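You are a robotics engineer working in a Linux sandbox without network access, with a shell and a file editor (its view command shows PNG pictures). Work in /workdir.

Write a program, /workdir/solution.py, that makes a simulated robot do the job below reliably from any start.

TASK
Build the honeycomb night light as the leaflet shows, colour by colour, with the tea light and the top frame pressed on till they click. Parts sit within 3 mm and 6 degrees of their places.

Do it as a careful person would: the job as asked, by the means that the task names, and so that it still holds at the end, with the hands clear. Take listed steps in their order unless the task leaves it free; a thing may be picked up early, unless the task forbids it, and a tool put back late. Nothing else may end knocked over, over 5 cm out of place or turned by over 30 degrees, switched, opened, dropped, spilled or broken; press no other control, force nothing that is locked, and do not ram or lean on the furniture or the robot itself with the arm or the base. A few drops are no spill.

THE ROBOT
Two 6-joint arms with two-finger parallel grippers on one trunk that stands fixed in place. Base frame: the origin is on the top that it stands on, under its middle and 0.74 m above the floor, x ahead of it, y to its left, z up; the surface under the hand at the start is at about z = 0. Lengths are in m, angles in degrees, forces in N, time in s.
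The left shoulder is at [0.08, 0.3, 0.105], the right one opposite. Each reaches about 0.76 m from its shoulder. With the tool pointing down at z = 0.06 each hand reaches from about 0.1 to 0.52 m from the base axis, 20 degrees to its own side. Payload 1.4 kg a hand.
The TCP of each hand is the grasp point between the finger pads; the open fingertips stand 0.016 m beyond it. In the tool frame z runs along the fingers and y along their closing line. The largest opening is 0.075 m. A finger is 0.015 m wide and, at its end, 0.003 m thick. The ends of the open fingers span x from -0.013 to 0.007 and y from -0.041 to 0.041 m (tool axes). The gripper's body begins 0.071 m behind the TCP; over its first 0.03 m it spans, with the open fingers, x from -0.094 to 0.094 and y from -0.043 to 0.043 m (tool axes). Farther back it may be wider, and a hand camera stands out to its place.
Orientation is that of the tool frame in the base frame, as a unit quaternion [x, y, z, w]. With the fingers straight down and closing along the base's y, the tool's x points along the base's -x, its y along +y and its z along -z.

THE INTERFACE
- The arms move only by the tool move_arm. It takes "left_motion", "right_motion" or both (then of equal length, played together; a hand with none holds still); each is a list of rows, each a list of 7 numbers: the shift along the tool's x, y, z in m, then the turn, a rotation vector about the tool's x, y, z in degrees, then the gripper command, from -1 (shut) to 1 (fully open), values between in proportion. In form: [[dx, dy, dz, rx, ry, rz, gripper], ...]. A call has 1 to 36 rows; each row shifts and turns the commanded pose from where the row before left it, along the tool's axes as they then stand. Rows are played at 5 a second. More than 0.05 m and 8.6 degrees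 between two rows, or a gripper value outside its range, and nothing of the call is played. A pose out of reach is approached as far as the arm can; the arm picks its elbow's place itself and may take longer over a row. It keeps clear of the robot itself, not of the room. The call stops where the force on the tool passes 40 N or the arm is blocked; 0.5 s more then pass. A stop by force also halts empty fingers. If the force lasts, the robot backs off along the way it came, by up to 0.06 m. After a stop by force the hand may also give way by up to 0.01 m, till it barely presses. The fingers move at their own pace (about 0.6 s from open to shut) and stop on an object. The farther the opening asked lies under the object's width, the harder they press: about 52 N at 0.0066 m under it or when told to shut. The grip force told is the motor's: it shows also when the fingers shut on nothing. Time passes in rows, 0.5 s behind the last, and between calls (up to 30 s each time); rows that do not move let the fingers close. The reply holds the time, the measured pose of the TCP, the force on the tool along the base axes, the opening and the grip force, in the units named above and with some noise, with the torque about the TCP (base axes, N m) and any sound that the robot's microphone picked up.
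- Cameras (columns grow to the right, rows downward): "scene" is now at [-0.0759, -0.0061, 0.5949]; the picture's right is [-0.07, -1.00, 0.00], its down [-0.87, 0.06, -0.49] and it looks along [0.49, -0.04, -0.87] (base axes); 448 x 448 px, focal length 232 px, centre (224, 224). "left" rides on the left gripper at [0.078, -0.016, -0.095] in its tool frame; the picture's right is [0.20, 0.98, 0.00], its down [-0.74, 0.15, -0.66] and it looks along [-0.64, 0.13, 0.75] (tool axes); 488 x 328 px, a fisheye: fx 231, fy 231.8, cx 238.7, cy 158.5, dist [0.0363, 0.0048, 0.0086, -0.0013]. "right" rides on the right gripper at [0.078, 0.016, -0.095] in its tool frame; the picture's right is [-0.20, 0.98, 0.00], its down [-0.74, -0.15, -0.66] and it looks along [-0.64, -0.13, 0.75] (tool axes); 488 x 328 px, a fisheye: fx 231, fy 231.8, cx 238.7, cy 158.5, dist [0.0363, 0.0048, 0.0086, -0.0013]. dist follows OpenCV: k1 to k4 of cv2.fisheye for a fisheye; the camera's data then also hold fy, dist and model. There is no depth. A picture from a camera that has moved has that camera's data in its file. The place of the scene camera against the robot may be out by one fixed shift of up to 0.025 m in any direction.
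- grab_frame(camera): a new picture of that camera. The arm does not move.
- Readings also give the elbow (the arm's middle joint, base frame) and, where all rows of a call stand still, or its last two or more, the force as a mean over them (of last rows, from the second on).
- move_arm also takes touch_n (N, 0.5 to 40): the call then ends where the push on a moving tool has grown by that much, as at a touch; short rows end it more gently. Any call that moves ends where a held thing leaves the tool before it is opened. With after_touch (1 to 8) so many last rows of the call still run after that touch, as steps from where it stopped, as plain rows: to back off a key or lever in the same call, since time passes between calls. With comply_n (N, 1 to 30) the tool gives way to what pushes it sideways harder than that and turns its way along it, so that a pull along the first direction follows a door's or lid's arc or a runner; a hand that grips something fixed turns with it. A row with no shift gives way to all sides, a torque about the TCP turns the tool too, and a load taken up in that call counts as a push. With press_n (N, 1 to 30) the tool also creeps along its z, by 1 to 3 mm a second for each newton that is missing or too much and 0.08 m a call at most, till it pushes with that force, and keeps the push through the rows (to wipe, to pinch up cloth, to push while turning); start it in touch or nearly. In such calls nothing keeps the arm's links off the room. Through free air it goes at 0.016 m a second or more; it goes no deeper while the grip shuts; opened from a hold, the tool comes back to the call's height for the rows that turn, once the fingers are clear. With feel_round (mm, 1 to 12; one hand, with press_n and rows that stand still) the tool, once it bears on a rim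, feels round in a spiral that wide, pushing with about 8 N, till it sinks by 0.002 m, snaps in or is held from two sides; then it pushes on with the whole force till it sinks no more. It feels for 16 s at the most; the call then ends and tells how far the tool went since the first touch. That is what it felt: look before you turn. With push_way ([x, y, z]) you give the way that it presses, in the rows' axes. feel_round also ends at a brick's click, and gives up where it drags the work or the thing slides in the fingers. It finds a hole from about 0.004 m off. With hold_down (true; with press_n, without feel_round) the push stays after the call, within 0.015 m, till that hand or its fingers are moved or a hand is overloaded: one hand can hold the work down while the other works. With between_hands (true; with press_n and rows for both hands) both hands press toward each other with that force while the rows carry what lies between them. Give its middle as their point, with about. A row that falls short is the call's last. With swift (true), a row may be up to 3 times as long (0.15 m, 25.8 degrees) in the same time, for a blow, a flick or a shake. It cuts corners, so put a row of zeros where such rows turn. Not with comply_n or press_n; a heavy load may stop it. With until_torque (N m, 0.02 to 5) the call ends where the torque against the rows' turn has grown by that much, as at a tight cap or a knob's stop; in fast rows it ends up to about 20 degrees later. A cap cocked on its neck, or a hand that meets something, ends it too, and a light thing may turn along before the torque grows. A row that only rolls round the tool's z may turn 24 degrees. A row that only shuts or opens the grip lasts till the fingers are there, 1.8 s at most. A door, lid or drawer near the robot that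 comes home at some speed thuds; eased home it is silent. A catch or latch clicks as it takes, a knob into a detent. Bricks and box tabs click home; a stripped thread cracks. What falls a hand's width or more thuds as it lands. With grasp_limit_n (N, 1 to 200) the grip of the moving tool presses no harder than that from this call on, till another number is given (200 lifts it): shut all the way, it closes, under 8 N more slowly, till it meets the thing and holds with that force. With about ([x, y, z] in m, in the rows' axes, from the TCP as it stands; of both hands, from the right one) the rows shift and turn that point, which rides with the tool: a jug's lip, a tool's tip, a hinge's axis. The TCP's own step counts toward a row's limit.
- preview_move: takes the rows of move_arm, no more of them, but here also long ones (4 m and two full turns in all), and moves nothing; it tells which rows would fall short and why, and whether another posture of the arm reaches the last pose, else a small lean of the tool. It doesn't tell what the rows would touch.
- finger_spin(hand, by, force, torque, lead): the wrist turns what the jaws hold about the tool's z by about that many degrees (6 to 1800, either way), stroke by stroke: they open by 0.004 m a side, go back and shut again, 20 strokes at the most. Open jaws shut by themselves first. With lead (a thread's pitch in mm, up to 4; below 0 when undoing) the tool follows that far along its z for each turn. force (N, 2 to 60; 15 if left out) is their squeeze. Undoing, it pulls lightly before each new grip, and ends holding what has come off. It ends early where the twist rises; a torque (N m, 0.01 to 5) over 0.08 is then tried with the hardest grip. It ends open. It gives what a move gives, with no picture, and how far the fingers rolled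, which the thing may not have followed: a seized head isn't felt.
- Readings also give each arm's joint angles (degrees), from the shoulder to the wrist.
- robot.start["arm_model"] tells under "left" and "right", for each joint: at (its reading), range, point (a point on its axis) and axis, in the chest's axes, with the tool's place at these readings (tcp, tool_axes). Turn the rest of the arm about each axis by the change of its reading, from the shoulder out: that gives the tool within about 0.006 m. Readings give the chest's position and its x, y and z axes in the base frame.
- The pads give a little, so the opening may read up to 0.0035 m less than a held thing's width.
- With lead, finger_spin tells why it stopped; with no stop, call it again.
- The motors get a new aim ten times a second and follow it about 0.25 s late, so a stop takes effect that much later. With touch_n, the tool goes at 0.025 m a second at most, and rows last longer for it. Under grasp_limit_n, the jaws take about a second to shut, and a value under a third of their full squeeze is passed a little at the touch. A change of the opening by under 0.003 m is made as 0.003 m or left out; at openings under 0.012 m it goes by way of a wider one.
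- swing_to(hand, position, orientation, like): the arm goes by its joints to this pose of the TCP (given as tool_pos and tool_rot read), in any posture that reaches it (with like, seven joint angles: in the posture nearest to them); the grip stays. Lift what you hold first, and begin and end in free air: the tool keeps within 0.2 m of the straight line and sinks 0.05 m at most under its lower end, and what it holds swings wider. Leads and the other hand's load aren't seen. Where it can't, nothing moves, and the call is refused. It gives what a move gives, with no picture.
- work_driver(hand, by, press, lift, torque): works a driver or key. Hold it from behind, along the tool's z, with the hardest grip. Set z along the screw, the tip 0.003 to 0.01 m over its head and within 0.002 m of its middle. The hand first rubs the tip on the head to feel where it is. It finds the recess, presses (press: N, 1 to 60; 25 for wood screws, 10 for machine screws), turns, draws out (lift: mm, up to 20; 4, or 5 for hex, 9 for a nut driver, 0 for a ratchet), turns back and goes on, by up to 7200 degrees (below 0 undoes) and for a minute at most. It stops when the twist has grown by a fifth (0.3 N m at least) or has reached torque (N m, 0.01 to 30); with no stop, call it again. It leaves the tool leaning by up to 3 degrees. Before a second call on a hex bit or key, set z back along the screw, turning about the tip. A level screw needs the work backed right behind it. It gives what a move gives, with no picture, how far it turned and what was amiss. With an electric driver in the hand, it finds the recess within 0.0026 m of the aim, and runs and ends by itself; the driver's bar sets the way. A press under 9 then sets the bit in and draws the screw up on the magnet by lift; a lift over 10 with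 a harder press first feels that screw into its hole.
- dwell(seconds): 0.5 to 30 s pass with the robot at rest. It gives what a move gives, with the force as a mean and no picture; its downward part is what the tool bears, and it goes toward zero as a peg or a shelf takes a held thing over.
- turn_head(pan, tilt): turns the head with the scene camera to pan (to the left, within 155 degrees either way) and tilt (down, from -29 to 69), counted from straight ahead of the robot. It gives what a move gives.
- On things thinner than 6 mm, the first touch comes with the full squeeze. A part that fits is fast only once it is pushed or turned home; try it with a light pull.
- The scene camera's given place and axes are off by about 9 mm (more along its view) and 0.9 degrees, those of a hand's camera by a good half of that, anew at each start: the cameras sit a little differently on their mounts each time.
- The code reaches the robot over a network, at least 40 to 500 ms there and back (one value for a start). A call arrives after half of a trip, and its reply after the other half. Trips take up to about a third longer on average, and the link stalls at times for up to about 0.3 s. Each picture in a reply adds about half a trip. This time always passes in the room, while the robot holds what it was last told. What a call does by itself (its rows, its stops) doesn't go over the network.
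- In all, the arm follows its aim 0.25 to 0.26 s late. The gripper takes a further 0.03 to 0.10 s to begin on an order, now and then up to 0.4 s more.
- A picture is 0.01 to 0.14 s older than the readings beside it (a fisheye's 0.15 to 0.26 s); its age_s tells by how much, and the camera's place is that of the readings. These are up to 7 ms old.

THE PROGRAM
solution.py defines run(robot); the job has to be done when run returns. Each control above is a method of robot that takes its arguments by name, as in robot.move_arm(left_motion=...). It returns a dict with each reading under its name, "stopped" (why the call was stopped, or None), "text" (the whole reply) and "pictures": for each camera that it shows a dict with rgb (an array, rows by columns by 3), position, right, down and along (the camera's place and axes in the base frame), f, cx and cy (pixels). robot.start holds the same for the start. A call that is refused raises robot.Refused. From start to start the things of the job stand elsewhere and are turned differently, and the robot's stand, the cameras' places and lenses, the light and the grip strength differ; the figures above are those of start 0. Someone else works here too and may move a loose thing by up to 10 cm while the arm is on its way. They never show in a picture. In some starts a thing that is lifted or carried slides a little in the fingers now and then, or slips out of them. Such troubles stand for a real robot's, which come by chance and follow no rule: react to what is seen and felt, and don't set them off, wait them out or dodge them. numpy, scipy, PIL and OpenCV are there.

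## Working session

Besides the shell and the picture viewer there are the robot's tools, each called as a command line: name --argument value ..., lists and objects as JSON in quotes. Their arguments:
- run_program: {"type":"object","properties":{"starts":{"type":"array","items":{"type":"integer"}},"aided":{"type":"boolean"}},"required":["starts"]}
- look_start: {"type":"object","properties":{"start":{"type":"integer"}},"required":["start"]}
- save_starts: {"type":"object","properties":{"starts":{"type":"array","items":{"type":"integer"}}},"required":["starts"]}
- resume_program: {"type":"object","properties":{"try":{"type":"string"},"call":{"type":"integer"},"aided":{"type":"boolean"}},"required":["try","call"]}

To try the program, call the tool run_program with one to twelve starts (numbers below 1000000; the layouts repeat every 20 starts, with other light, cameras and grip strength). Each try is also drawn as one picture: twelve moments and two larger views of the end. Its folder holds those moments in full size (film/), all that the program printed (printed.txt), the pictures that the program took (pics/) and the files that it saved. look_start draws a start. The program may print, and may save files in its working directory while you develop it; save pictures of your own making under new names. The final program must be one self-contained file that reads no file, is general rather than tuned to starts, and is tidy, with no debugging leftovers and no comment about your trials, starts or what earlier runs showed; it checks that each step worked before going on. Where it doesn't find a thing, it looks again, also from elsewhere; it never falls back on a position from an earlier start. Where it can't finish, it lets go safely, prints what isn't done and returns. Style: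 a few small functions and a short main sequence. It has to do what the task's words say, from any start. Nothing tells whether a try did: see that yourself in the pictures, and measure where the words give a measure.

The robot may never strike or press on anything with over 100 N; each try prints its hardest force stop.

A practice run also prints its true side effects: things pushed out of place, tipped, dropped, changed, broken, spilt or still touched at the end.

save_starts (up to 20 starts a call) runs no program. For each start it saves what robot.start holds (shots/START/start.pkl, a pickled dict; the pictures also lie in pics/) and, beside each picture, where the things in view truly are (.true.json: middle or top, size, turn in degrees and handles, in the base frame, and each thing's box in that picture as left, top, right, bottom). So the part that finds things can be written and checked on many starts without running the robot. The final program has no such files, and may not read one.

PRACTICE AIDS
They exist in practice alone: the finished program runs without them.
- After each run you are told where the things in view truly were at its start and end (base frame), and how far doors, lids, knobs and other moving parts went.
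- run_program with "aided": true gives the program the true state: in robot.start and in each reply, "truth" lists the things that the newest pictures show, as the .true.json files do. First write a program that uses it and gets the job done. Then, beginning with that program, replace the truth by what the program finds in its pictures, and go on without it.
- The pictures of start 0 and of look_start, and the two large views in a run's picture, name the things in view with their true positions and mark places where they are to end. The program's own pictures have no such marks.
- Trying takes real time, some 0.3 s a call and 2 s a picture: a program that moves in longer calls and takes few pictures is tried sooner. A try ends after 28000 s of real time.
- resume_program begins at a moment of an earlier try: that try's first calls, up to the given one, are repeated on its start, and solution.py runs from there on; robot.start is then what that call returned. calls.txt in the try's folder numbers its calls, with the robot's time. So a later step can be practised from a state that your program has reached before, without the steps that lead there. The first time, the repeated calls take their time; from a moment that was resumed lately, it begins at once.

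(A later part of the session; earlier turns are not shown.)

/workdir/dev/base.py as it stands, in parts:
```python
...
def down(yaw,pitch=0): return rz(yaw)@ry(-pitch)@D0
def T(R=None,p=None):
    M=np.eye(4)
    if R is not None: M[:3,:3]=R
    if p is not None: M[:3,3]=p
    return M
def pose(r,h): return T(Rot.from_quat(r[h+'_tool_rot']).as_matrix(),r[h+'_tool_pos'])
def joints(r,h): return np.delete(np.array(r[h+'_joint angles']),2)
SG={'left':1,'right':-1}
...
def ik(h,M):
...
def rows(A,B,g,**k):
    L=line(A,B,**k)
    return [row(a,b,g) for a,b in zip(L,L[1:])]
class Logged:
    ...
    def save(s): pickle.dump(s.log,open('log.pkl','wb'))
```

```bash
cd /workdir; python3 -c "
import sys;sys.path.insert(0,'dev')
from base import *
np.set_printoptions(precision=1,suppress=True,linewidth=170,floatmode='fixed',sign=' ')
L=pickle.load(open('runs/004_start0/log.pkl','rb'))
h='right'
C=pose(L[0][2],h);B=T(down(20),[0.31,-0.04,0.115]);Bi=np.linalg.inv(B)
def v(M):
    D=Bi@M;return np.r_[D[:3,3]*1000,Rot.from_matrix(D[:3,:3]).as_rotvec(degrees=True)]
k=0
for n,a,r in L[1:]:
    if n!='move_arm':continue
    for w in a[h+'_motion']: C=C@T(Rot.from_rotvec(w[3:6],degrees=True).as_matrix(),w[:3])
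    k+=1
    if k<80: print(a['tag'],v(C),v(pose(r,h)),joints(r,h)-ik(h,C),np.array(r[h+'_force']))
"
```

```text
 [ 0.0 -0.0  0.0 -0.0  0.0 -0.0] [ 1.8 -2.3  0.0 -0.8 -0.1 -0.9] [-0.4 -1.1  1.6 -0.9 -0.7 -1.4] [-3.3 -3.0 -2.2]
zero [ 0.0 -0.0  0.0 -0.0  0.0 -0.0] [ 2.2 -1.2  0.1 -0.7 -0.2 -0.6] [-0.3 -1.1  1.6 -1.0 -0.6 -0.9] [-2.7 -2.8 -1.2]
zero [ 0.0 -0.0  0.0 -0.0  0.0 -0.0] [ 2.1 -1.3  0.1 -0.7 -0.2 -0.6] [-0.3 -1.1  1.6 -1.0 -0.6 -0.9] [-2.0 -3.7 -1.9]
zero [ 0.0 -0.0  0.0 -0.0  0.0 -0.0] [ 1.9 -1.2  0.0 -0.8 -0.3 -0.6] [-0.3 -1.1  1.5 -1.0 -0.6 -0.9] [-1.8 -2.6 -1.0]
zero [ 0.0 -0.0  0.0 -0.0  0.0 -0.0] [ 1.9 -1.2  0.0 -0.8 -0.3 -0.6] [-0.3 -1.0  1.5 -1.0 -0.6 -0.9] [-1.7 -3.2 -1.2]
ax0 [-1.5 -0.0  0.0 -0.0  0.0 -0.0] [ 0.8 -0.7 -1.4 -1.0 -0.5 -0.6] [-0.2 -1.4  1.7 -1.1 -0.6 -0.7] [-3.6 -3.6 -2.5]
ax0 [-3.0 -0.0  0.0 -0.0  0.0 -0.0] [-0.1 -0.6 -1.2 -0.8 -0.5 -0.5] [-0.1 -1.5  1.9 -1.3 -0.6 -0.6] [-4.6 -3.0 -2.6]
ax0 [-4.5 -0.0  0.0 -0.0  0.0 -0.0] [-1.6 -0.0 -1.3 -0.8 -0.5 -0.5] [ 0.0 -1.5  2.0 -1.3 -0.6 -0.5] [-3.9 -4.1 -2.9]
ax0 [-6.0 -0.0  0.0 -0.0  0.0 -0.0] [-3.2 -0.1 -1.3 -1.0 -0.5 -0.4] [-0.1 -1.6  2.0 -1.3 -0.6 -0.4] [-3.2 -3.8 -1.9]
ax0 [-7.5  0.0  0.0 -0.0  0.0 -0.0] [-4.6  0.3 -2.4 -0.9 -0.6 -0.4] [-0.0 -1.6  1.8 -1.1 -0.6 -0.3] [-3.8 -3.8 -1.2]
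ax0 [-9.0  0.0  0.0 -0.0  0.0 -0.0] [-5.9  0.6 -2.4 -0.9 -0.6 -0.3] [ 0.0 -1.6  1.8 -1.1 -0.6 -0.3] [-3.7 -3.5 -2.5]
ax0 [-7.5  0.0  0.0 -0.0  0.0 -0.0] [-6.1  0.9 -2.7 -0.9 -0.6 -0.4] [-0.0 -1.1  1.0 -0.8 -0.6 -0.3] [-1.9 -2.0 -0.8]
ax0 [-6.0 -0.0  0.0 -0.0  0.0 -0.0] [-5.8  1.2 -2.6 -0.9 -0.6 -0.4] [-0.0 -0.8  0.5 -0.7 -0.6 -0.4] [-0.8 -0.7 -0.9]
ax0 [-4.5 -0.0  0.0 -0.0  0.0 -0.0] [-5.6  1.3 -2.6 -0.9 -0.6 -0.5] [-0.1 -0.5  0.1 -0.5 -0.6 -0.5] [ 1.0  0.8  0.2]
ax0 [-3.0 -0.0  0.0 -0.0  0.0 -0.0] [-5.2  1.7 -2.4 -0.9 -0.6 -0.5] [-0.1 -0.1 -0.4 -0.4 -0.6 -0.6] [ 1.1  1.6  2.4]
ax0 [-1.5 -0.0  0.0 -0.0  0.0 -0.0] [-4.1  1.6 -1.3 -0.8 -0.3 -0.5] [-0.2  0.1 -0.6 -0.2 -0.6 -0.7] [ 2.4  0.6  1.8]
ax0 [ 0.0 -0.0  0.0 -0.0  0.0 -0.0] [-3.4  1.5 -0.5 -0.7 -0.2 -0.5] [-0.3  0.5 -0.9 -0.0 -0.6 -0.7] [ 2.5  1.6  2.0]
ax0 [ 1.5 -0.0  0.0 -0.0  0.0 -0.0] [-0.4  0.3  2.0 -0.4  0.5 -0.4] [-0.2  0.7 -0.6  0.1 -0.6 -0.6] [ 3.1  3.1  0.6]
ax0 [ 3.0 -0.0  0.0 -0.0  0.0 -0.0] [ 1.2 -0.4  3.9 -0.3  0.9 -0.3] [-0.3  1.1 -0.7  0.3 -0.6 -0.6] [ 2.6  3.4  1.8]
ax0 [ 4.5 -0.0  0.0 -0.0  0.0 -0.0] [ 1.8 -0.1  3.9 -0.2  1.0 -0.1] [-0.4  1.5 -1.0  0.4 -0.6 -0.5] [ 3.9  2.7  1.1]
ax0 [ 3.0 -0.0  0.0 -0.0  0.0 -0.0] [ 1.8  0.0  3.9 -0.2  1.0 -0.1] [-0.3  1.1 -0.6  0.3 -0.6 -0.4] [ 3.0  1.6  1.2]
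ax0 [ 1.5 -0.0  0.0 -0.0  0.0 -0.0] [ 1.8  0.0  3.9 -0.2  1.0 -0.1] [-0.2  0.7 -0.0  0.1 -0.6 -0.3] [ 2.5  2.3  1.1]
ax0 [ 0.0 -0.0  0.0 -0.0  0.0 -0.0] [ 1.7  0.1  3.8 -0.2  1.0 -0.1] [-0.2  0.4  0.4 -0.0 -0.6 -0.3] [-0.7  0.5 -0.3]
ax1 [ 0.0 -1.5  0.0 -0.0  0.0 -0.0] [ 1.6 -0.2  3.8 -0.2  1.0 -0.1] [ 0.0  0.5  0.2  0.1 -0.6 -0.1] [ 0.6  0.2 -0.7]
ax1 [ 0.0 -3.0  0.0 -0.0  0.0 -0.0] [ 1.0 -1.2  3.9 -0.2  1.0  0.1] [ 0.0  0.7 -0.0  0.1 -0.6  0.1] [ 1.0  1.1  0.4]
ax1 [ 0.0 -4.5  0.0 -0.0  0.0 -0.0] [ 0.9 -1.4  3.9 -0.2  1.0  0.1] [ 0.2  0.8 -0.2  0.1 -0.6  0.2] [ 1.4  1.4  0.4]
ax1 [ 0.0 -6.0  0.0 -0.0  0.0 -0.0] [ 0.8 -1.7  4.0 -0.2  1.0  0.1] [ 0.3  1.0 -0.4  0.2 -0.6  0.4] [ 2.0  1.9  0.5]
ax1 [ 0.0 -7.5  0.0 -0.0  0.0 -0.0] [ 0.8 -1.7  4.0 -0.2  1.0  0.1] [ 0.5  1.1 -0.6  0.3 -0.6  0.6] [ 2.2  3.2  2.1]
ax1 [ 0.0 -9.0  0.0 -0.0  0.0 -0.0] [ 0.2 -4.0  4.4 -0.2  1.0  0.2] [ 0.4  1.3 -0.7  0.3 -0.6  0.6] [ 2.9  3.3  1.5]
ax1 [ 0.0 -7.5  0.0 -0.0  0.0 -0.0] [ 0.3 -3.9  4.4 -0.2  1.0  0.1] [ 0.2  1.1 -0.5  0.3 -0.6  0.3] [ 2.5  2.0 -0.2]
ax1 [ 0.0 -6.0  0.0 -0.0  0.0 -0.0] [ 0.4 -3.8  4.3 -0.2  1.0  0.1] [ 0.0  1.0 -0.3  0.2 -0.6  0.2] [ 2.4  2.6  0.9]
ax1 [ 0.0 -4.5  0.0 -0.0  0.0 -0.0] [ 0.8 -3.2  4.0 -0.2  1.0 -0.0] [-0.1  0.8 -0.1  0.1 -0.6  0.0] [ 2.1  1.3  0.7]
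ax1 [ 0.0 -3.0  0.0 -0.0  0.0 -0.0] [ 1.1 -2.7  3.9 -0.2  1.0 -0.0] [-0.2  0.6  0.2  0.0 -0.6 -0.2] [ 1.4  0.7  0.5]
ax1 [ 0.0 -1.5  0.0 -0.0  0.0 -0.0] [ 1.2 -2.1  4.0 -0.2  1.0 -0.1] [-0.3  0.5  0.3  0.1 -0.6 -0.4] [ 0.5  0.1  0.2]
ax1 [ 0.0 -0.0  0.0 -0.0  0.0 -0.0] [ 1.2 -1.9  3.9 -0.2  1.0 -0.1] [-0.5  0.4  0.5 -0.0 -0.6 -0.6] [ 0.0 -1.6 -0.9]
ax1 [ 0.0  1.5  0.0 -0.0  0.0 -0.0] [ 1.3 -1.3  3.6 -0.2  1.0 -0.1] [-0.5  0.2  0.8 -0.1 -0.6 -0.6] [-1.1 -2.0 -1.0]
ax1 [ 0.0  3.0  0.0 -0.0  0.0 -0.0] [ 1.9 -0.3  3.7 -0.2  1.0 -0.2] [-0.5 -0.0  1.0 -0.2 -0.6 -0.7] [-0.6 -0.8 -0.7]
ax1 [ 0.0  4.5  0.0 -0.0  0.0 -0.0] [ 2.6  1.1  3.6 -0.2  1.0 -0.2] [-0.5 -0.2  1.2 -0.3 -0.6 -0.7] [-0.7 -1.5 -1.5]
ax1 [ 0.0  3.0  0.0 -0.0  0.0 -0.0] [ 2.5  1.3  3.5 -0.2  0.9 -0.2] [-0.2  0.1  0.9 -0.2 -0.6 -0.4] [-0.4 -0.6 -2.3]
ax1 [ 0.0  1.5  0.0 -0.0  0.0 -0.0] [ 2.4  1.1  3.5 -0.2  0.9 -0.2] [-0.1  0.1  0.8 -0.1 -0.6 -0.3] [ 0.3 -0.8 -0.7]
ax1 [ 0.0 -0.0  0.0 -0.0  0.0 -0.0] [ 1.8  0.8  3.4 -0.2  0.9 -0.1] [-0.1  0.3  0.5 -0.0 -0.6 -0.2] [-0.3  1.3  0.1]
ax2 [ 0.0 -0.0 -1.5 -0.0  0.0 -0.0] [ 1.7  0.4  3.3 -0.2  0.9 -0.1] [-0.1  0.4  0.8 -0.4 -0.5 -0.2] [-1.2 -0.8 -1.0]
ax2 [ 0.0 -0.0 -3.0 -0.0  0.0 -0.0] [ 1.6  0.3  3.1 -0.2  0.9 -0.0] [-0.1  0.3  1.1 -0.7 -0.5 -0.2] [-1.2 -0.8 -2.4]
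ax2 [ 0.0 -0.0 -4.5 -0.0  0.0 -0.0] [ 1.4  0.3  2.1 -0.1  0.8 -0.0] [-0.2  0.3  1.2 -0.9 -0.5 -0.2] [-3.0 -1.2 -2.3]
ax2 [ 0.0 -0.0 -6.0 -0.0  0.0 -0.0] [ 2.0  0.4  1.4 -0.2  0.9 -0.1] [-0.1  0.2  1.5 -1.0 -0.5 -0.2] [-1.3 -0.4 -1.8]
ax2 [ 0.0 -0.0 -7.5 -0.0  0.0 -0.0] [ 1.0  1.1 -1.8 -0.3  0.6 -0.0] [-0.1  0.2  1.1 -0.8 -0.5 -0.2] [-2.0 -1.4 -2.0]
ax2 [ 0.0 -0.0 -9.0 -0.0  0.0 -0.0] [ 1.2  0.9 -3.2 -0.2  0.7 -0.0] [-0.1  0.2  1.2 -1.0 -0.5 -0.2] [-2.0 -1.5 -1.0]
ax2 [ 0.0 -0.0 -7.5 -0.0  0.0 -0.0] [ 1.5  0.8 -3.4 -0.2  0.7 -0.0] [-0.1  0.2  0.8 -0.5 -0.5 -0.2] [-1.1 -2.3 -0.9]
ax2 [ 0.0 -0.0 -6.0 -0.0  0.0 -0.0] [ 1.4  0.8 -3.4 -0.2  0.7 -0.0] [-0.1  0.2  0.4 -0.2 -0.5 -0.2] [ 0.5  0.5  0.1]
ax2 [ 0.0 -0.0 -4.5 -0.0  0.0 -0.0] [ 1.4  0.8 -3.4 -0.3  0.6 -0.0] [-0.1  0.3  0.1  0.1 -0.5 -0.2] [ 0.1  1.8 -0.2]
ax2 [ 0.0 -0.0 -3.0 -0.0  0.0 -0.0] [ 1.5  0.9 -3.4 -0.3  0.6 -0.0] [-0.1  0.2 -0.3  0.5 -0.5 -0.2] [ 1.0  1.2  0.2]
ax2 [ 0.0 -0.0 -1.5 -0.0  0.0 -0.0] [ 1.4  0.9 -3.3 -0.3  0.6 -0.0] [-0.1  0.3 -0.7  0.7 -0.5 -0.2] [ 1.7  0.7  1.8]
ax2 [ 0.0 -0.0  0.0 -0.0  0.0 -0.0] [ 0.4  1.3 -2.7 -0.4  0.4 -0.1] [-0.1  0.3 -1.0  0.9 -0.5 -0.2] [ 2.7  1.7  0.7]
ax2 [ 0.0 -0.0  1.5 -0.0  0.0 -0.0] [ 0.5  1.5 -0.5 -0.4  0.4 -0.1] [ 0.0  0.3 -0.9  0.7 -0.5 -0.2] [ 2.1  1.6  1.7]
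ax2 [ 0.0 -0.0  3.0 -0.0  0.0 -0.0] [ 0.6  1.2  1.5 -0.4  0.5 -0.1] [ 0.0  0.3 -0.7  0.7 -0.5 -0.2] [ 2.7  2.4  1.3]
ax2 [ 0.0 -0.0  4.5 -0.0  0.0 -0.0] [ 0.5  1.5  2.6 -0.4  0.4 -0.1] [ 0.0  0.4 -0.8  0.8 -0.5 -0.2] [ 1.7  2.1  2.0]
ax2 [ 0.0 -0.0  3.0 -0.0  0.0 -0.0] [ 0.4  1.6  2.6 -0.4  0.4 -0.1] [ 0.0  0.3 -0.5  0.3 -0.5 -0.2] [ 1.0  0.7  0.6]
ax2 [ 0.0 -0.0  1.5 -0.0  0.0 -0.0] [ 0.4  1.5  2.6 -0.4  0.4 -0.1] [ 0.0  0.3 -0.1  0.0 -0.5 -0.2] [ 1.5  0.8  0.1]
ax2 [ 0.0 -0.0  0.0 -0.0  0.0 -0.0] [ 0.2  1.2  2.6 -0.4  0.4 -0.1] [-0.1  0.3  0.3 -0.3 -0.5 -0.2] [ 1.3  0.6 -0.1]
ax3 [ 0.0 -0.0  0.0 -0.7  0.0 -0.0] [-0.1  1.0  2.8 -0.6  0.5 -0.0] [ 0.1  0.6 -0.1  0.1  0.0  0.1] [ 1.3  1.8  0.7]
ax3 [ 0.0 -0.0  0.0 -1.4  0.0 -0.0] [-0.1  0.8  2.8 -0.6  0.5  0.1] [ 0.3  0.9 -0.6  0.6  0.6  0.4] [ 1.8  1.1  1.2]
ax3 [ 0.0 -0.0  0.0 -2.1  0.0 -0.0] [-0.2  1.0  2.8 -0.9  0.7  0.2] [ 0.5  1.2 -1.0  0.9  0.9  0.6] [ 1.9  2.7  0.9]
ax3 [ 0.0 -0.0  0.0 -2.8  0.0 -0.0] [ 0.3  0.1  5.4 -1.3  1.0  0.4] [ 0.4  1.4 -0.7  0.8  1.0  0.7] [ 3.1  3.4  1.6]
ax3 [ 0.0 -0.0  0.0 -3.5  0.0 -0.0] [ 0.3  1.5  5.3 -2.1  1.1  0.1] [ 0.6  1.6 -1.1  1.0  0.8  0.6] [ 2.5  3.6  1.4]
ax3 [ 0.0 -0.0  0.0 -4.2  0.0 -0.0] [ 0.9  1.4  6.7 -2.8  1.1  0.2] [ 0.6  1.4 -0.5  0.5  0.9  0.7] [ 3.8  3.8  1.9]
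ax3 [ 0.0 -0.0  0.0 -3.5  0.0 -0.0] [-0.1  1.9  6.2 -2.9  0.9  0.2] [ 0.3  1.0 -0.0 -0.1  0.1  0.5] [ 1.5  2.6  0.9]
ax3 [ 0.0 -0.0  0.0 -2.8  0.0 -0.0] [-0.1  1.8  6.2 -2.9  0.8  0.2] [ 0.0  0.8  0.4 -0.5 -0.4  0.2] [ 1.4  1.7  0.2]
ax3 [ 0.0 -0.0  0.0 -2.1  0.0 -0.0] [-0.1  1.7  6.2 -2.7  0.7  0.1] [-0.1  0.5  0.9 -0.9 -0.9 -0.1] [ 0.5  0.1 -1.8]
ax3 [ 0.0 -0.0  0.0 -1.4  0.0 -0.0] [ 1.5  0.2  5.9 -2.0  0.9 -0.0] [-0.2  0.2  1.2 -0.8 -0.8 -0.3] [-1.5 -1.6 -2.1]
ax3 [ 0.0 -0.0  0.0 -0.7  0.0 -0.0] [ 0.7 -0.9  3.3 -1.4  0.6 -0.0] [-0.5 -0.0  1.0 -0.6 -0.9 -0.6] [-1.0 -1.8 -2.5]
ax3 [ 0.0 -0.0  0.0 -0.0  0.0 -0.0] [ 0.1 -2.5  3.8 -0.7  0.2 -0.2] [-0.7 -0.4  1.4 -1.1 -0.7 -0.8] [-1.7 -1.9 -2.0]
ax3 [ 0.0 -0.0  0.0  0.7  0.0 -0.0] [ 1.3 -2.2  2.2 -0.0  0.2 -0.4] [-0.5 -0.6  1.6 -0.9 -0.7 -0.9] [-2.5 -3.0 -2.4]
ax3 [ 0.0 -0.0  0.0  1.4  0.0 -0.0] [ 0.7 -1.4 -1.3  0.4 -0.2 -0.0] [-0.5 -0.9  1.1 -0.8 -0.9 -0.6] [-2.5 -3.9 -1.6]
ax3 [ 0.0 -0.0  0.0  2.1  0.0 -0.0] [ 0.8 -2.5 -2.3  1.1 -0.3 -0.1] [-0.5 -1.1  1.2 -0.7 -0.7 -0.8] [-2.9 -3.3 -1.8]
ax3 [ 0.0 -0.0  0.0  1.4  0.0 -0.0] [ 1.2 -2.2 -2.1  1.2 -0.3 -0.2] [-0.2 -0.8  0.7 -0.3 -0.1 -0.4] [-2.6 -2.7 -1.6]
ax3 [ 0.0 -0.0  0.0  0.7  0.0 -0.0] [ 1.0 -2.4 -2.1  1.0 -0.2 -0.1] [-0.1 -0.5  0.3  0.2  0.4 -0.2] [-0.2  0.0  0.1]
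ax3 [ 0.0 -0.0  0.0 -0.0  0.0 -0.0] [ 0.9 -2.3 -2.1  0.7 -0.1 -0.0] [ 0.0 -0.2 -0.2  0.6  0.7  0.0] [-0.1  0.6  1.5]
ax4 [ 0.0 -0.0  0.0 -0.0 -0.7 -0.0] [-0.0 -1.4 -1.7  0.5 -0.4 -0.0] [-0.1  0.4 -1.0  1.1  0.3  0.0] [ 2.0  1.3  1.7]
ax4 [ 0.0 -0.0  0.0 -0.0 -1.4 -0.0] [-0.7 -1.1  1.9  0.6 -0.6 -0.0] [-0.1  1.0 -0.9  0.9  0.1 -0.1] [ 2.4  2.6  1.8]
```

```bash
cd /workdir; python3 -c "
import cv2, numpy as np
ims=[cv2.imread(f'shots/{i}/pics/000_{h}.png')[0:170,(0 if h=='left' else 88):(400 if h=='left' else 488)] for i in range(20) for h in ['left','right']]
cv2.imwrite('v/b.png',np.vstack([np.hstack(ims[i*4:i*4+4]) for i in range(10)]))
"
```

```text
(no output)
```

View /workdir/v/b.png

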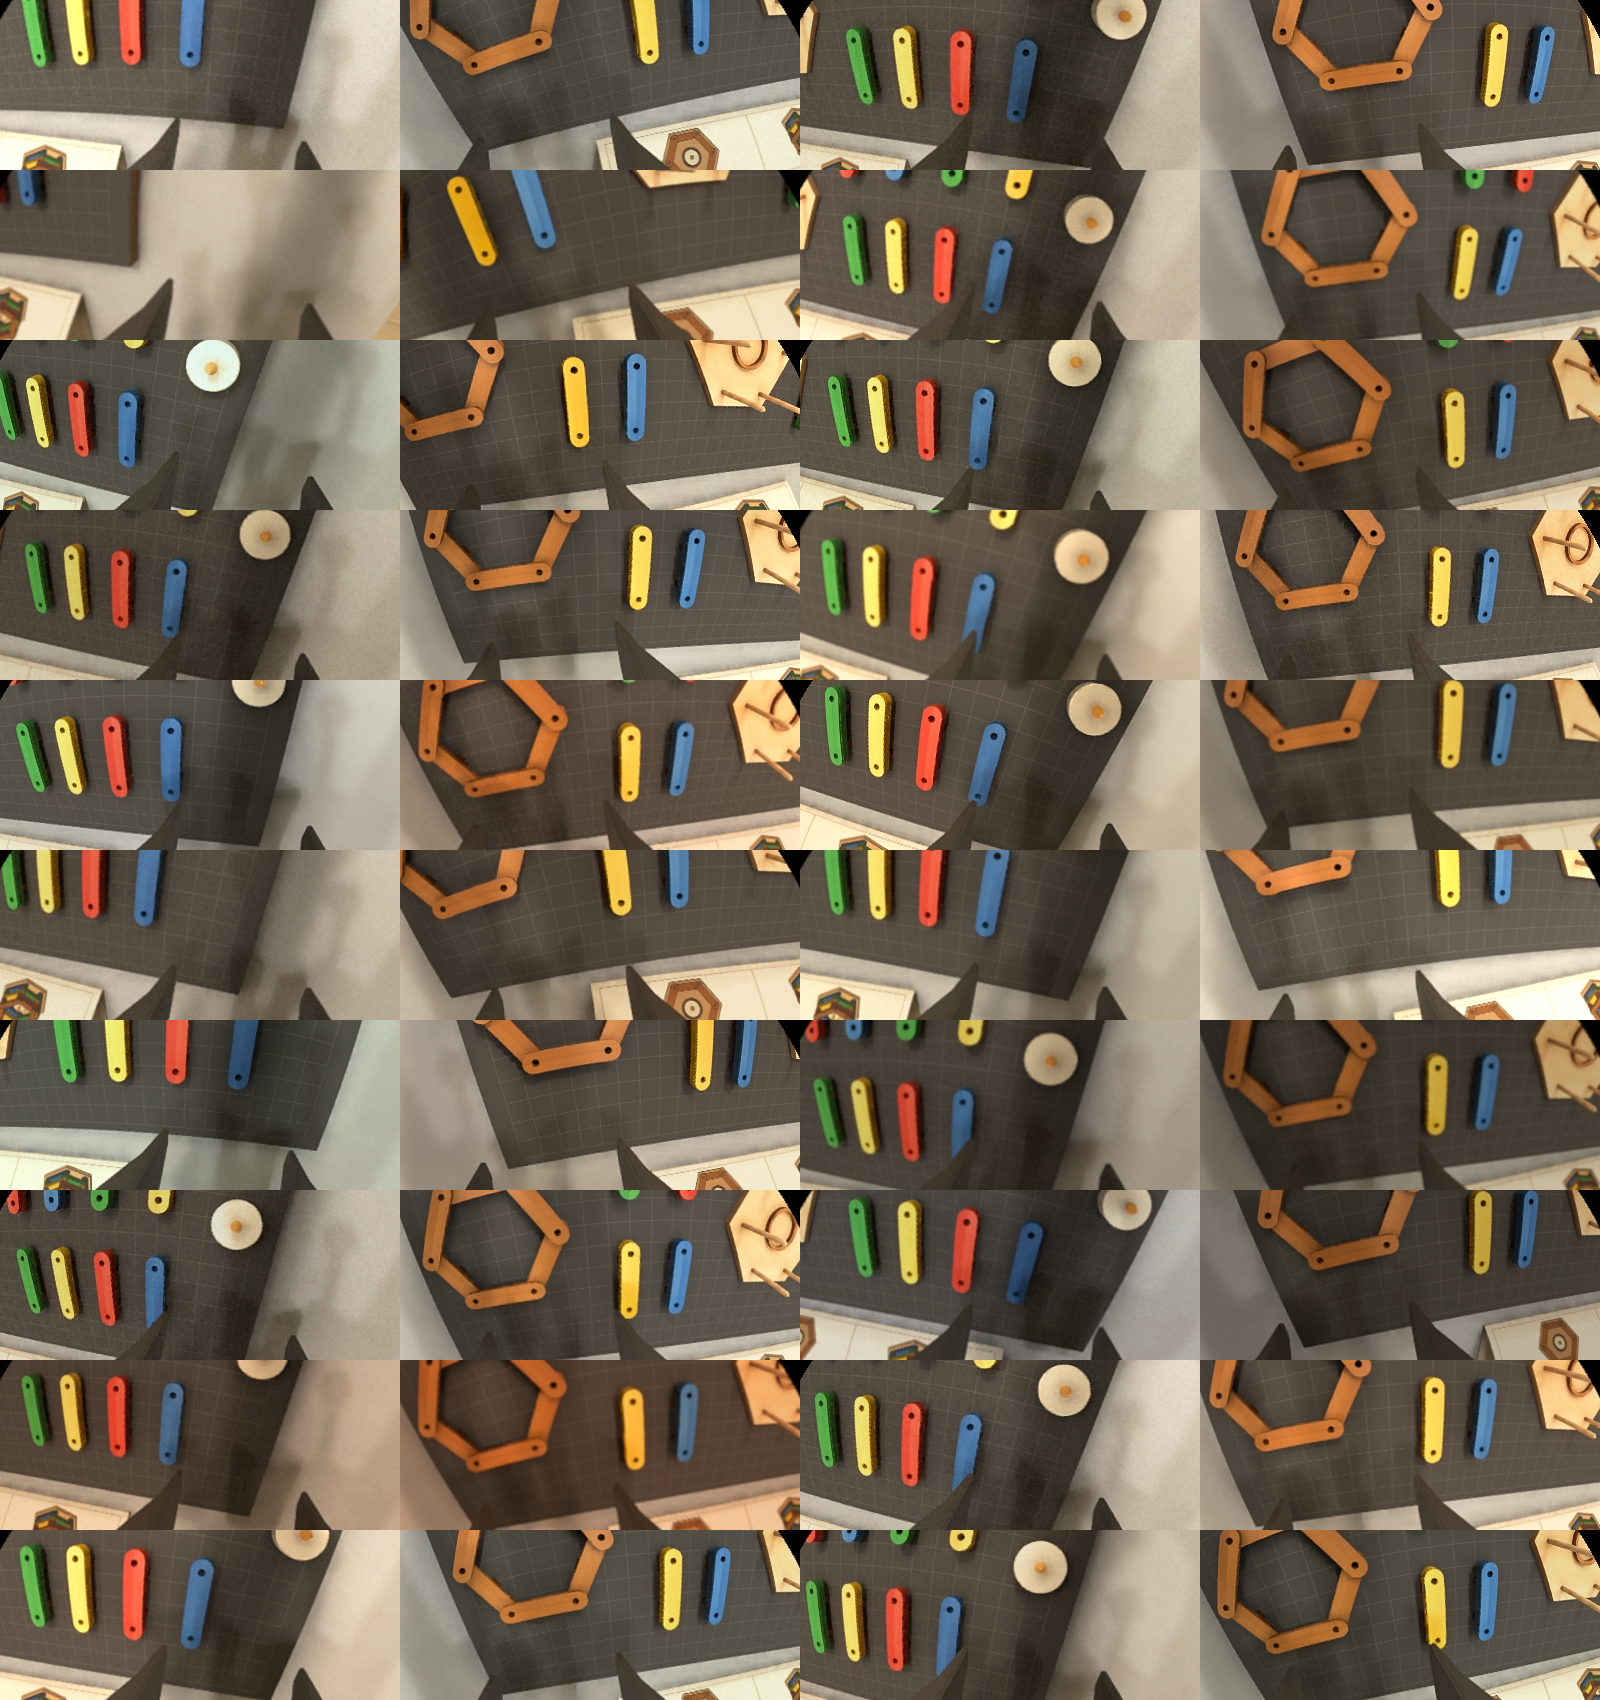

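```bash
cd /workdir; cat > solution.py <<'EOF'
import sys; sys.path.insert(0,'/workdir/dev')
from base import *
def run(robot):
    robot=Logged(robot); r=robot.start
    C={h:pose(r,h) for h in SG}
    tr=r['truth']
    if isinstance(tr,dict): print(tr.keys())
    pl=[t for t in tr if 'plate' in t['name']][0]['centre']
    fr=[t for t in tr if 'frame' in t['name']][0]['centre']
    tl=[t for t in tr if 'light' in t['name']][0]['centre']
    def go(h,B,g=1,pic=True):
        nonlocal r
        r=robot.move_arm(**{h+'_motion':rows(C[h],B,g)+[[0,0,0,0,0,0,g]]*2});C[h]=B
        if 'reach' in r['text']: print('reach',B[:3,3])
        if pic: robot.grab_frame(camera=h)
    for h,s in (('right',-1),('left',1)):
        H=C[h].copy()
        robot.tag='fingers'
        for g in (1,0.3,-0.2,-0.57,-1):
            go(h,T(down(s*35,25),[0.42,s*0.48,0.14]),g)
        go(h,H,pic=False)
        robot.tag='thing'
        o=fr if h=='right' else tl
        for dx,dy,z,yaw,pt in [(0,0,0.09,0,0),(-0.02,0,0.1,30,-20),(-0.04,0,0.08,0,25),(0,-s*0.05,0.085,-40,0),(0,-s*0.08,0.085,s*70,20)]:
            go(h,T(down(yaw,pt),[o[0]+dx,o[1]+dy,z]))
        robot.tag='plate'
        for dx,dy,z,yaw,pt in [(0,.14,0.12,0,0),(0,.12,0.09,70,10),(0,.1,0.12,70,0),(0,.03,0.125,70,0),(0,0.02,0.125,30,0),(-0.04,0.03,0.125,30,-8),(-0.04,0.03,0.125,-20,0),(0,0.02,0.125,-30,20),(0.02,0,0.125,30,20),(0.02,0,0.16,30,25),(-0.1,0.06,0.13,30,25),(-0.1,0.06,0.08,30,30),(-0.1,0.06,0.13,0,0)]:
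            go(h,T(down(-s*yaw,pt),[pl[0]+dx,pl[1]+s*dy,z]))
        go(h,H,pic=False)
    robot.save()
EOF
cat > dev/vis0.py <<'EOF'
import cv2
from base import *
from scipy.optimize import least_squares
inv=np.linalg.inv
def campose(p): return T(Rot.from_matrix(np.array([p['right'],p['down'],p['along']]).T).as_matrix(),p['position'])
def app(M,P): return np.asarray(P)@M[:3,:3].T+M[:3,3]
def proj(p,X):
    if 'dist' not in p: return X[...,:2]/X[...,2:]*p['f']+[p['cx'],p['cy']]
    r=np.maximum(np.hypot(X[...,0],X[...,1]),1e-9);t=np.arctan2(r,X[...,2]);k=p['dist']
    d=t*(1+k[0]*t**2+k[1]*t**4+k[2]*t**6+k[3]*t**8)/r
    return X[...,:2]*d[...,None]*[p['f'],p['fy']]+[p['cx'],p['cy']]
def ex(v): return T(Rot.from_rotvec(v[3:6]).as_matrix(),v[:3])
def lg(M): return np.r_[M[:3,3]*1000,Rot.from_matrix(M[:3,:3]).as_rotvec(degrees=True)]
def frames(f):
    L=pickle.load(open(f,'rb'));out=[];r=None
    for n,a,x in L:
        if 'clock' in x: r=x
        if n=='grab_frame': out.append((a['camera'],a.get('tag'),x['pictures'][a['camera']],r,x.get('truth')))
    return out,L
def draw(p,sets,z=3,crop=None):
    im=cv2.resize(p['rgb'][...,::-1],None,fx=z,fy=z,interpolation=cv2.INTER_CUBIC)
    for uv,c in sets:
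        for u,v in uv:
            if abs(u)<2000 and abs(v)<2000: cv2.circle(im,(int(((u+.5)*z-.5)*16),int(((v+.5)*z-.5)*16)),12,c,-1,cv2.LINE_AA,4)
    if crop: im=im[crop[1]*z:crop[3]*z,crop[0]*z:crop[2]*z]
    return im
def tile(ims,n):
    ims=list(ims)
    while len(ims)%n: ims.append(np.zeros_like(ims[0]))
    return np.vstack([np.hstack(ims[i:i+n]) for i in range(0,len(ims),n)])
EOF
```

```text
(no output)
```

run_program --starts '[11,12]' --aided true

```text
start 11: the program ran to its end; ended at 144 s after 96 calls; force stops 0; side effects: none; picture: runs/005_start11/film.png
truly, at the start (base frame, m): dowelled hexagon plate middle [0.3, -0.025, 0.051], turned -93.0 degrees; blue drilled bar middle [0.251, 0.153, 0.031], turned -3.0 degrees; blue drilled bar middle [0.346, -0.152, 0.031], turned -3.0 degrees; blue drilled bar middle [0.366, 0.247, 0.031], turned -3.0 degrees; green drilled bar middle [0.359, 0.097, 0.031], turned -3.0 degrees; green drilled bar middle [0.254, 0.203, 0.031], turned -3.0 degrees; green drilled bar middle [0.234, -0.197, 0.031], turned -3.0 degrees; yellow drilled bar middle [0.256, 0.253, 0.031], turned -3.0 degrees; yellow drilled bar middle [0.343, -0.202, 0.031], turned -3.0 degrees; yellow drilled bar middle [0.361, 0.147, 0.031], turned -3.0 degrees; red drilled bar middle [0.236, -0.147, 0.031], turned -3.0 degrees; red drilled bar middle [0.364, 0.197, 0.031], turned -3.0 degrees; red drilled bar middle [0.249, 0.103, 0.031], turned -3.0 degrees; battery tea light middle [0.297, 0.311, 0.038], turned -93.0 degrees; hexagon top frame middle [0.286, -0.313, 0.032], turned -93.0 degrees; black craft board middle [0.3, -0.025, 0.014], turned -93.0 degrees
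truly, at the end (base frame, m): dowelled hexagon plate middle [0.3, -0.025, 0.051], turned -93.0 degrees; blue drilled bar middle [0.251, 0.153, 0.031], turned -3.0 degrees; blue drilled bar middle [0.346, -0.152, 0.031], turned -3.0 degrees; blue drilled bar middle [0.366, 0.247, 0.031], turned -3.0 degrees; green drilled bar middle [0.359, 0.097, 0.031], turned -3.0 degrees; green drilled bar middle [0.254, 0.203, 0.031], turned -3.0 degrees; green drilled bar middle [0.234, -0.197, 0.031], turned -3.0 degrees; yellow drilled bar middle [0.256, 0.253, 0.031], turned -3.0 degrees; yellow drilled bar middle [0.343, -0.202, 0.031], turned -3.0 degrees; yellow drilled bar middle [0.361, 0.147, 0.031], turned -3.0 degrees; red drilled bar middle [0.236, -0.147, 0.031], turned -3.0 degrees; red drilled bar middle [0.364, 0.197, 0.031], turned -3.0 degrees; red drilled bar middle [0.249, 0.103, 0.031], turned -3.0 degrees; battery tea light middle [0.297, 0.311, 0.038], turned -93.0 degrees; hexagon top frame middle [0.286, -0.313, 0.032], turned -93.0 degrees; honeycomb night light leaflet middle [0.599, -0.053, 0.133], turned -89.0 degrees
reach [ 0.246 -0.313  0.08 ]
reach [ 0.26  -0.055  0.125]
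reach [0.26  0.005 0.125]

start 12: the program ran to its end; ended at 114 s after 96 calls; force stops 0; side effects: none; picture: runs/005_start12/film.png
truly, at the start (base frame, m): dowelled hexagon plate middle [0.301, 0.019, 0.051], turned -88.0 degrees; blue drilled bar middle [0.238, 0.193, 0.031], turned 2.0 degrees; blue drilled bar middle [0.356, -0.104, 0.031], turned 2.0 degrees; blue drilled bar middle [0.346, 0.296, 0.031], turned 2.0 degrees; green drilled bar middle [0.35, 0.146, 0.031], turned 2.0 degrees; green drilled bar middle [0.237, 0.243, 0.031], turned 2.0 degrees; green drilled bar middle [0.248, -0.157, 0.031], turned 2.0 degrees; yellow drilled bar middle [0.236, 0.293, 0.031], turned 2.0 degrees; yellow drilled bar middle [0.358, -0.154, 0.031], turned 2.0 degrees; yellow drilled bar middle [0.348, 0.196, 0.031], turned 2.0 degrees; red drilled bar middle [0.246, -0.107, 0.031], turned 2.0 degrees; red drilled bar middle [0.347, 0.246, 0.031], turned 2.0 degrees; red drilled bar middle [0.24, 0.143, 0.031], turned 2.0 degrees; battery tea light middle [0.272, 0.354, 0.038], turned -88.0 degrees; hexagon top frame middle [0.309, -0.269, 0.032], turned -88.0 degrees; black craft board middle [0.301, 0.019, 0.014], turned -88.0 degrees
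truly, at the end (base frame, m): dowelled hexagon plate middle [0.301, 0.019, 0.051], turned -88.0 degrees; blue drilled bar middle [0.238, 0.193, 0.031], turned 2.0 degrees; blue drilled bar middle [0.356, -0.104, 0.031], turned 2.0 degrees; blue drilled bar middle [0.346, 0.296, 0.031], turned 2.0 degrees; green drilled bar middle [0.35, 0.146, 0.031], turned 2.0 degrees; green drilled bar middle [0.237, 0.243, 0.031], turned 2.0 degrees; green drilled bar middle [0.248, -0.157, 0.031], turned 2.0 degrees; yellow drilled bar middle [0.236, 0.293, 0.031], turned 2.0 degrees; yellow drilled bar middle [0.358, -0.154, 0.031], turned 2.0 degrees; yellow drilled bar middle [0.348, 0.196, 0.031], turned 2.0 degrees; red drilled bar middle [0.246, -0.107, 0.031], turned 2.0 degrees; red drilled bar middle [0.347, 0.246, 0.031], turned 2.0 degrees; red drilled bar middle [0.24, 0.143, 0.031], turned 2.0 degrees; battery tea light middle [0.272, 0.354, 0.038], turned -88.0 degrees; hexagon top frame middle [0.309, -0.269, 0.032], turned -88.0 degrees; black craft board middle [0.301, 0.019, 0.014], turned -88.0 degrees
reach [ 0.261 -0.011  0.125]
reach [0.232 0.354 0.08 ]
reach [0.261 0.049 0.125]
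```

```bash
cd /workdir; python3 -c "
import sys;sys.path.insert(0,'dev')
from vis0 import *
F,L=frames('runs/005_start12/log.pkl')
cv2.imwrite('v/a.png',tile([F[i][2]['rgb'][...,::-1] for i in [0,2,3,4,5,6,7,9,12,13,17,20,21,26,30]],3))
"
```

```text
(no output)
```

View /workdir/v/a.png

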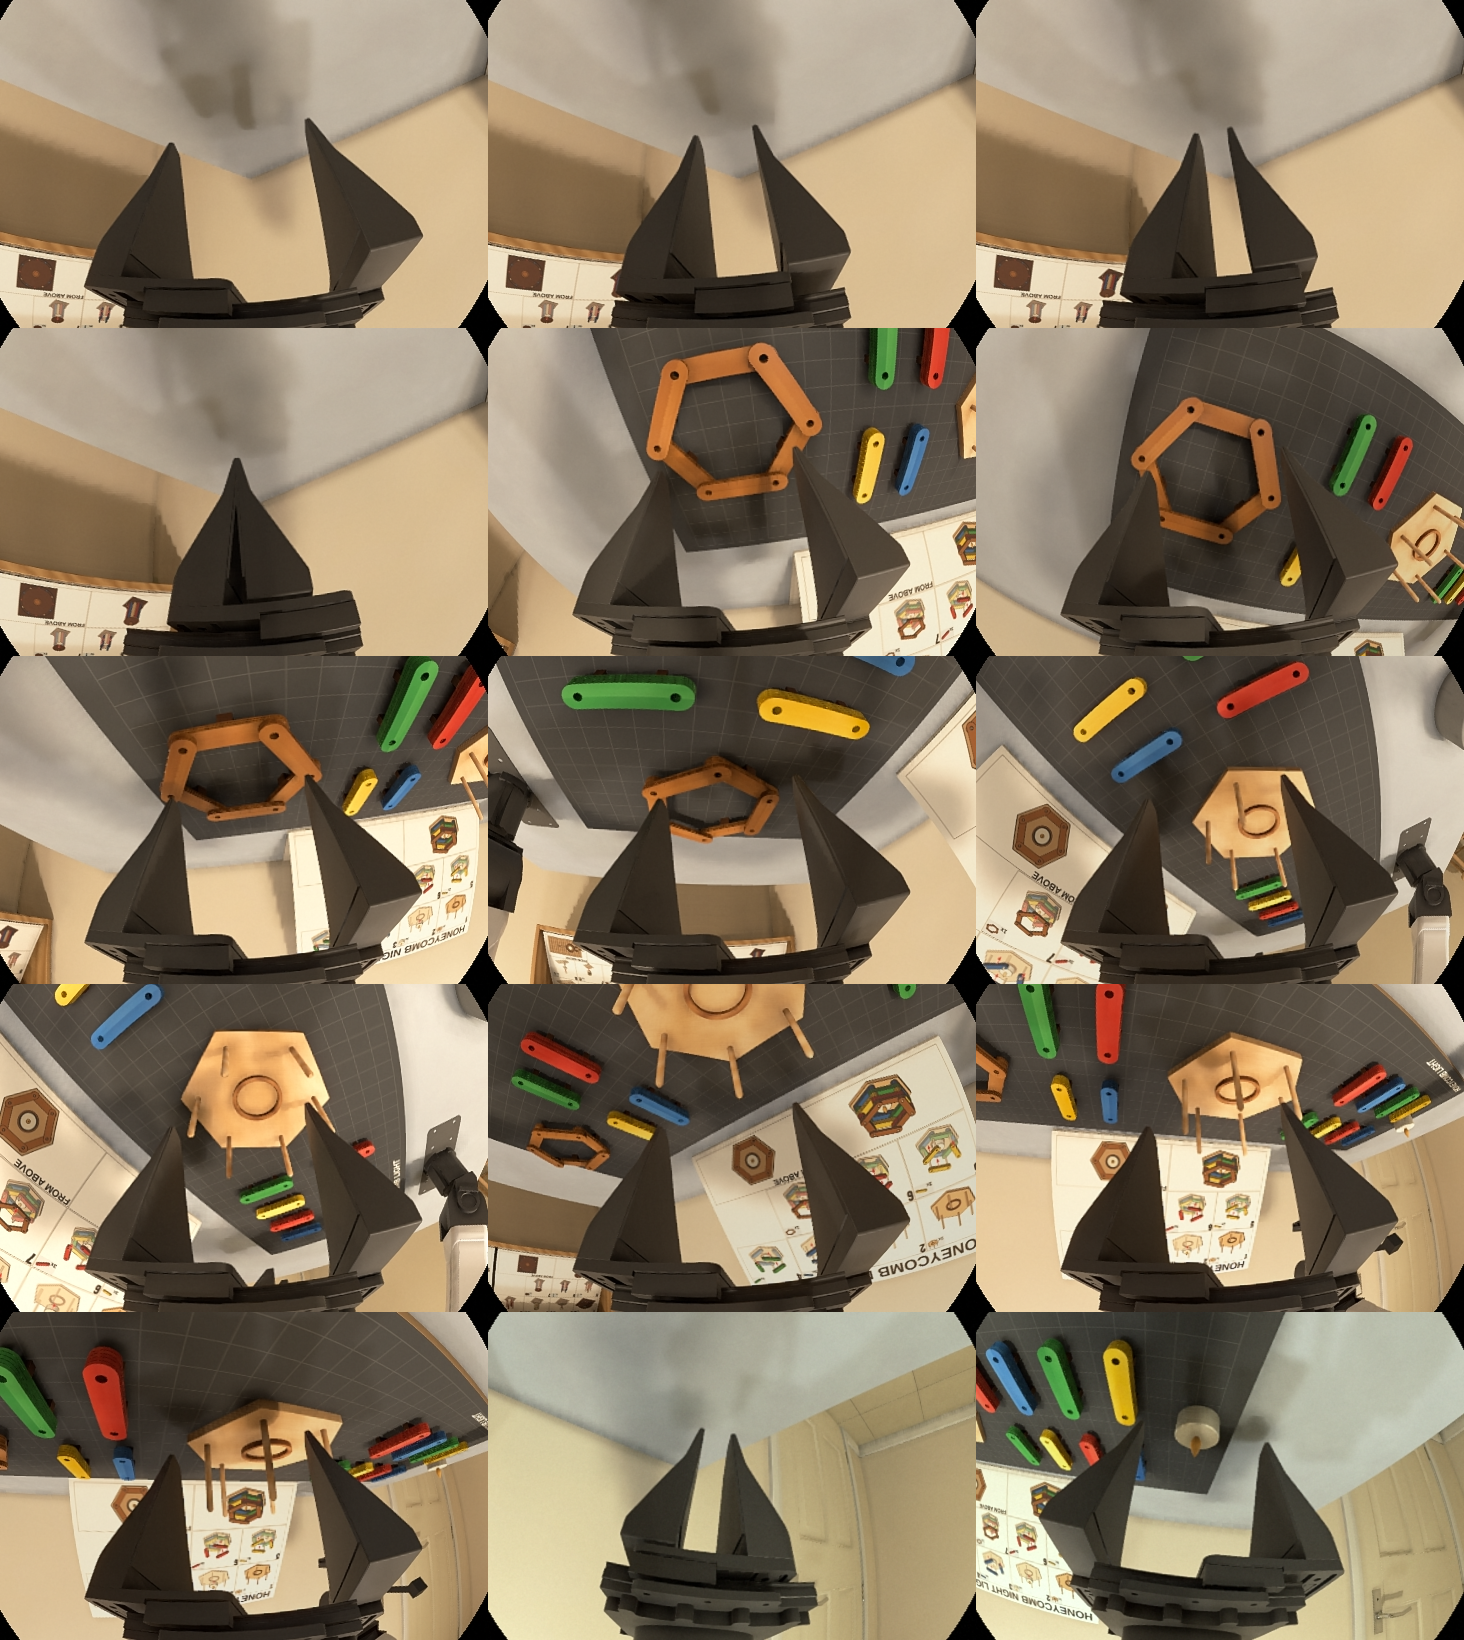

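```bash
cd /workdir; cat > solution.py <<'EOF'
import sys; sys.path.insert(0,'/workdir/dev')
from base import *
def run(robot):
    robot=Logged(robot); r=robot.start
    C={h:pose(r,h) for h in SG}
    def go(h,B,g=1,pic=True):
        nonlocal r
        r=robot.move_arm(**{h+'_motion':rows(C[h],B,g)+[[0,0,0,0,0,0,g]]*2});C[h]=B
        if 'reach' in r['text']: print('reach',B[:3,3])
        if pic: x=robot.grab_frame(camera=h); return x
    h='right'
    for x,y,z,yaw,pt in [(0.46,-0.10,0.13,20,35),(0.49,-0.04,0.11,20,30),(0.49,0.04,0.12,25,35),(0.51,-0.09,0.22,20,45),(0.52,-0.08,0.27,20,50),(0.52,-0.02,0.27,25,55),(0.51,0.0,0.2,25,45),(0.35,-0.3,0.2,0,40),(0.25,-0.6,0.2,-60,55),(0.15,-0.7,0.2,-80,65)]:
        x=go(h,T(down(yaw,pt),[x,y,z]))
        print([t for t in x['truth'] if 'leaflet' in t['name']][:1] if z==0.13 else '')
    robot.save()
EOF
```

```text
(no output)
```

run_program --starts '[12]' --aided true

```text
start 12: the program ran to its end; ended at 23 s after 20 calls; force stops 0; side effects: none; picture: runs/006_start12/film.png
truly, at the start (base frame, m): dowelled hexagon plate middle [0.301, 0.019, 0.051], turned -88.0 degrees; blue drilled bar middle [0.238, 0.193, 0.031], turned 2.0 degrees; blue drilled bar middle [0.356, -0.104, 0.031], turned 2.0 degrees; blue drilled bar middle [0.346, 0.296, 0.031], turned 2.0 degrees; green drilled bar middle [0.35, 0.146, 0.031], turned 2.0 degrees; green drilled bar middle [0.237, 0.243, 0.031], turned 2.0 degrees; green drilled bar middle [0.248, -0.157, 0.031], turned 2.0 degrees; yellow drilled bar middle [0.236, 0.293, 0.031], turned 2.0 degrees; yellow drilled bar middle [0.358, -0.154, 0.031], turned 2.0 degrees; yellow drilled bar middle [0.348, 0.196, 0.031], turned 2.0 degrees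; red drilled bar middle [0.246, -0.107, 0.031], turned 2.0 degrees; red drilled bar middle [0.347, 0.246, 0.031], turned 2.0 degrees; red drilled bar middle [0.24, 0.143, 0.031], turned 2.0 degrees; battery tea light middle [0.272, 0.354, 0.038], turned -88.0 degrees; hexagon top frame middle [0.309, -0.269, 0.032], turned -88.0 degrees; black craft board middle [0.301, 0.019, 0.014], turned -88.0 degrees
truly, at the end (base frame, m): dowelled hexagon plate middle [0.301, 0.019, 0.051], turned -88.0 degrees; blue drilled bar middle [0.238, 0.193, 0.031], turned 2.0 degrees; blue drilled bar middle [0.356, -0.104, 0.031], turned 2.0 degrees; blue drilled bar middle [0.346, 0.296, 0.031], turned 2.0 degrees; green drilled bar middle [0.35, 0.146, 0.031], turned 2.0 degrees; green drilled bar middle [0.237, 0.243, 0.031], turned 2.0 degrees; green drilled bar middle [0.248, -0.157, 0.031], turned 2.0 degrees; yellow drilled bar middle [0.236, 0.293, 0.031], turned 2.0 degrees; yellow drilled bar middle [0.358, -0.154, 0.031], turned 2.0 degrees; yellow drilled bar middle [0.348, 0.196, 0.031], turned 2.0 degrees; red drilled bar middle [0.246, -0.107, 0.031], turned 2.0 degrees; red drilled bar middle [0.347, 0.246, 0.031], turned 2.0 degrees; red drilled bar middle [0.24, 0.143, 0.031], turned 2.0 degrees; battery tea light middle [0.272, 0.354, 0.038], turned -88.0 degrees; hexagon top frame middle [0.309, -0.269, 0.032], turned -88.0 degrees; black craft board middle [0.301, 0.019, 0.014], turned -88.0 degrees
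[{'name': 'honeycomb night light leaflet', 'centre': [0.599, 0.001, 0.133], 'size': [0.42, 0.193, 0.265], 'yaw': -89.0, 'tilt': 0, 'foot_top_z': [0.0, 0.265]}]
```

```bash
cd /workdir; python3 -c "
import sys;sys.path.insert(0,'dev')
from vis0 import *
F,L=frames('runs/006_start12/log.pkl')
cv2.imwrite('v/a.png',tile([cv2.resize(F[i][2]['rgb'][::-1,::-1,::-1][60:],None,fx=1.9,fy=1.9,interpolation=cv2.INTER_CUBIC) for i in [1,2,4,5,6,8]],2))
"
```

```text
(no output)
```

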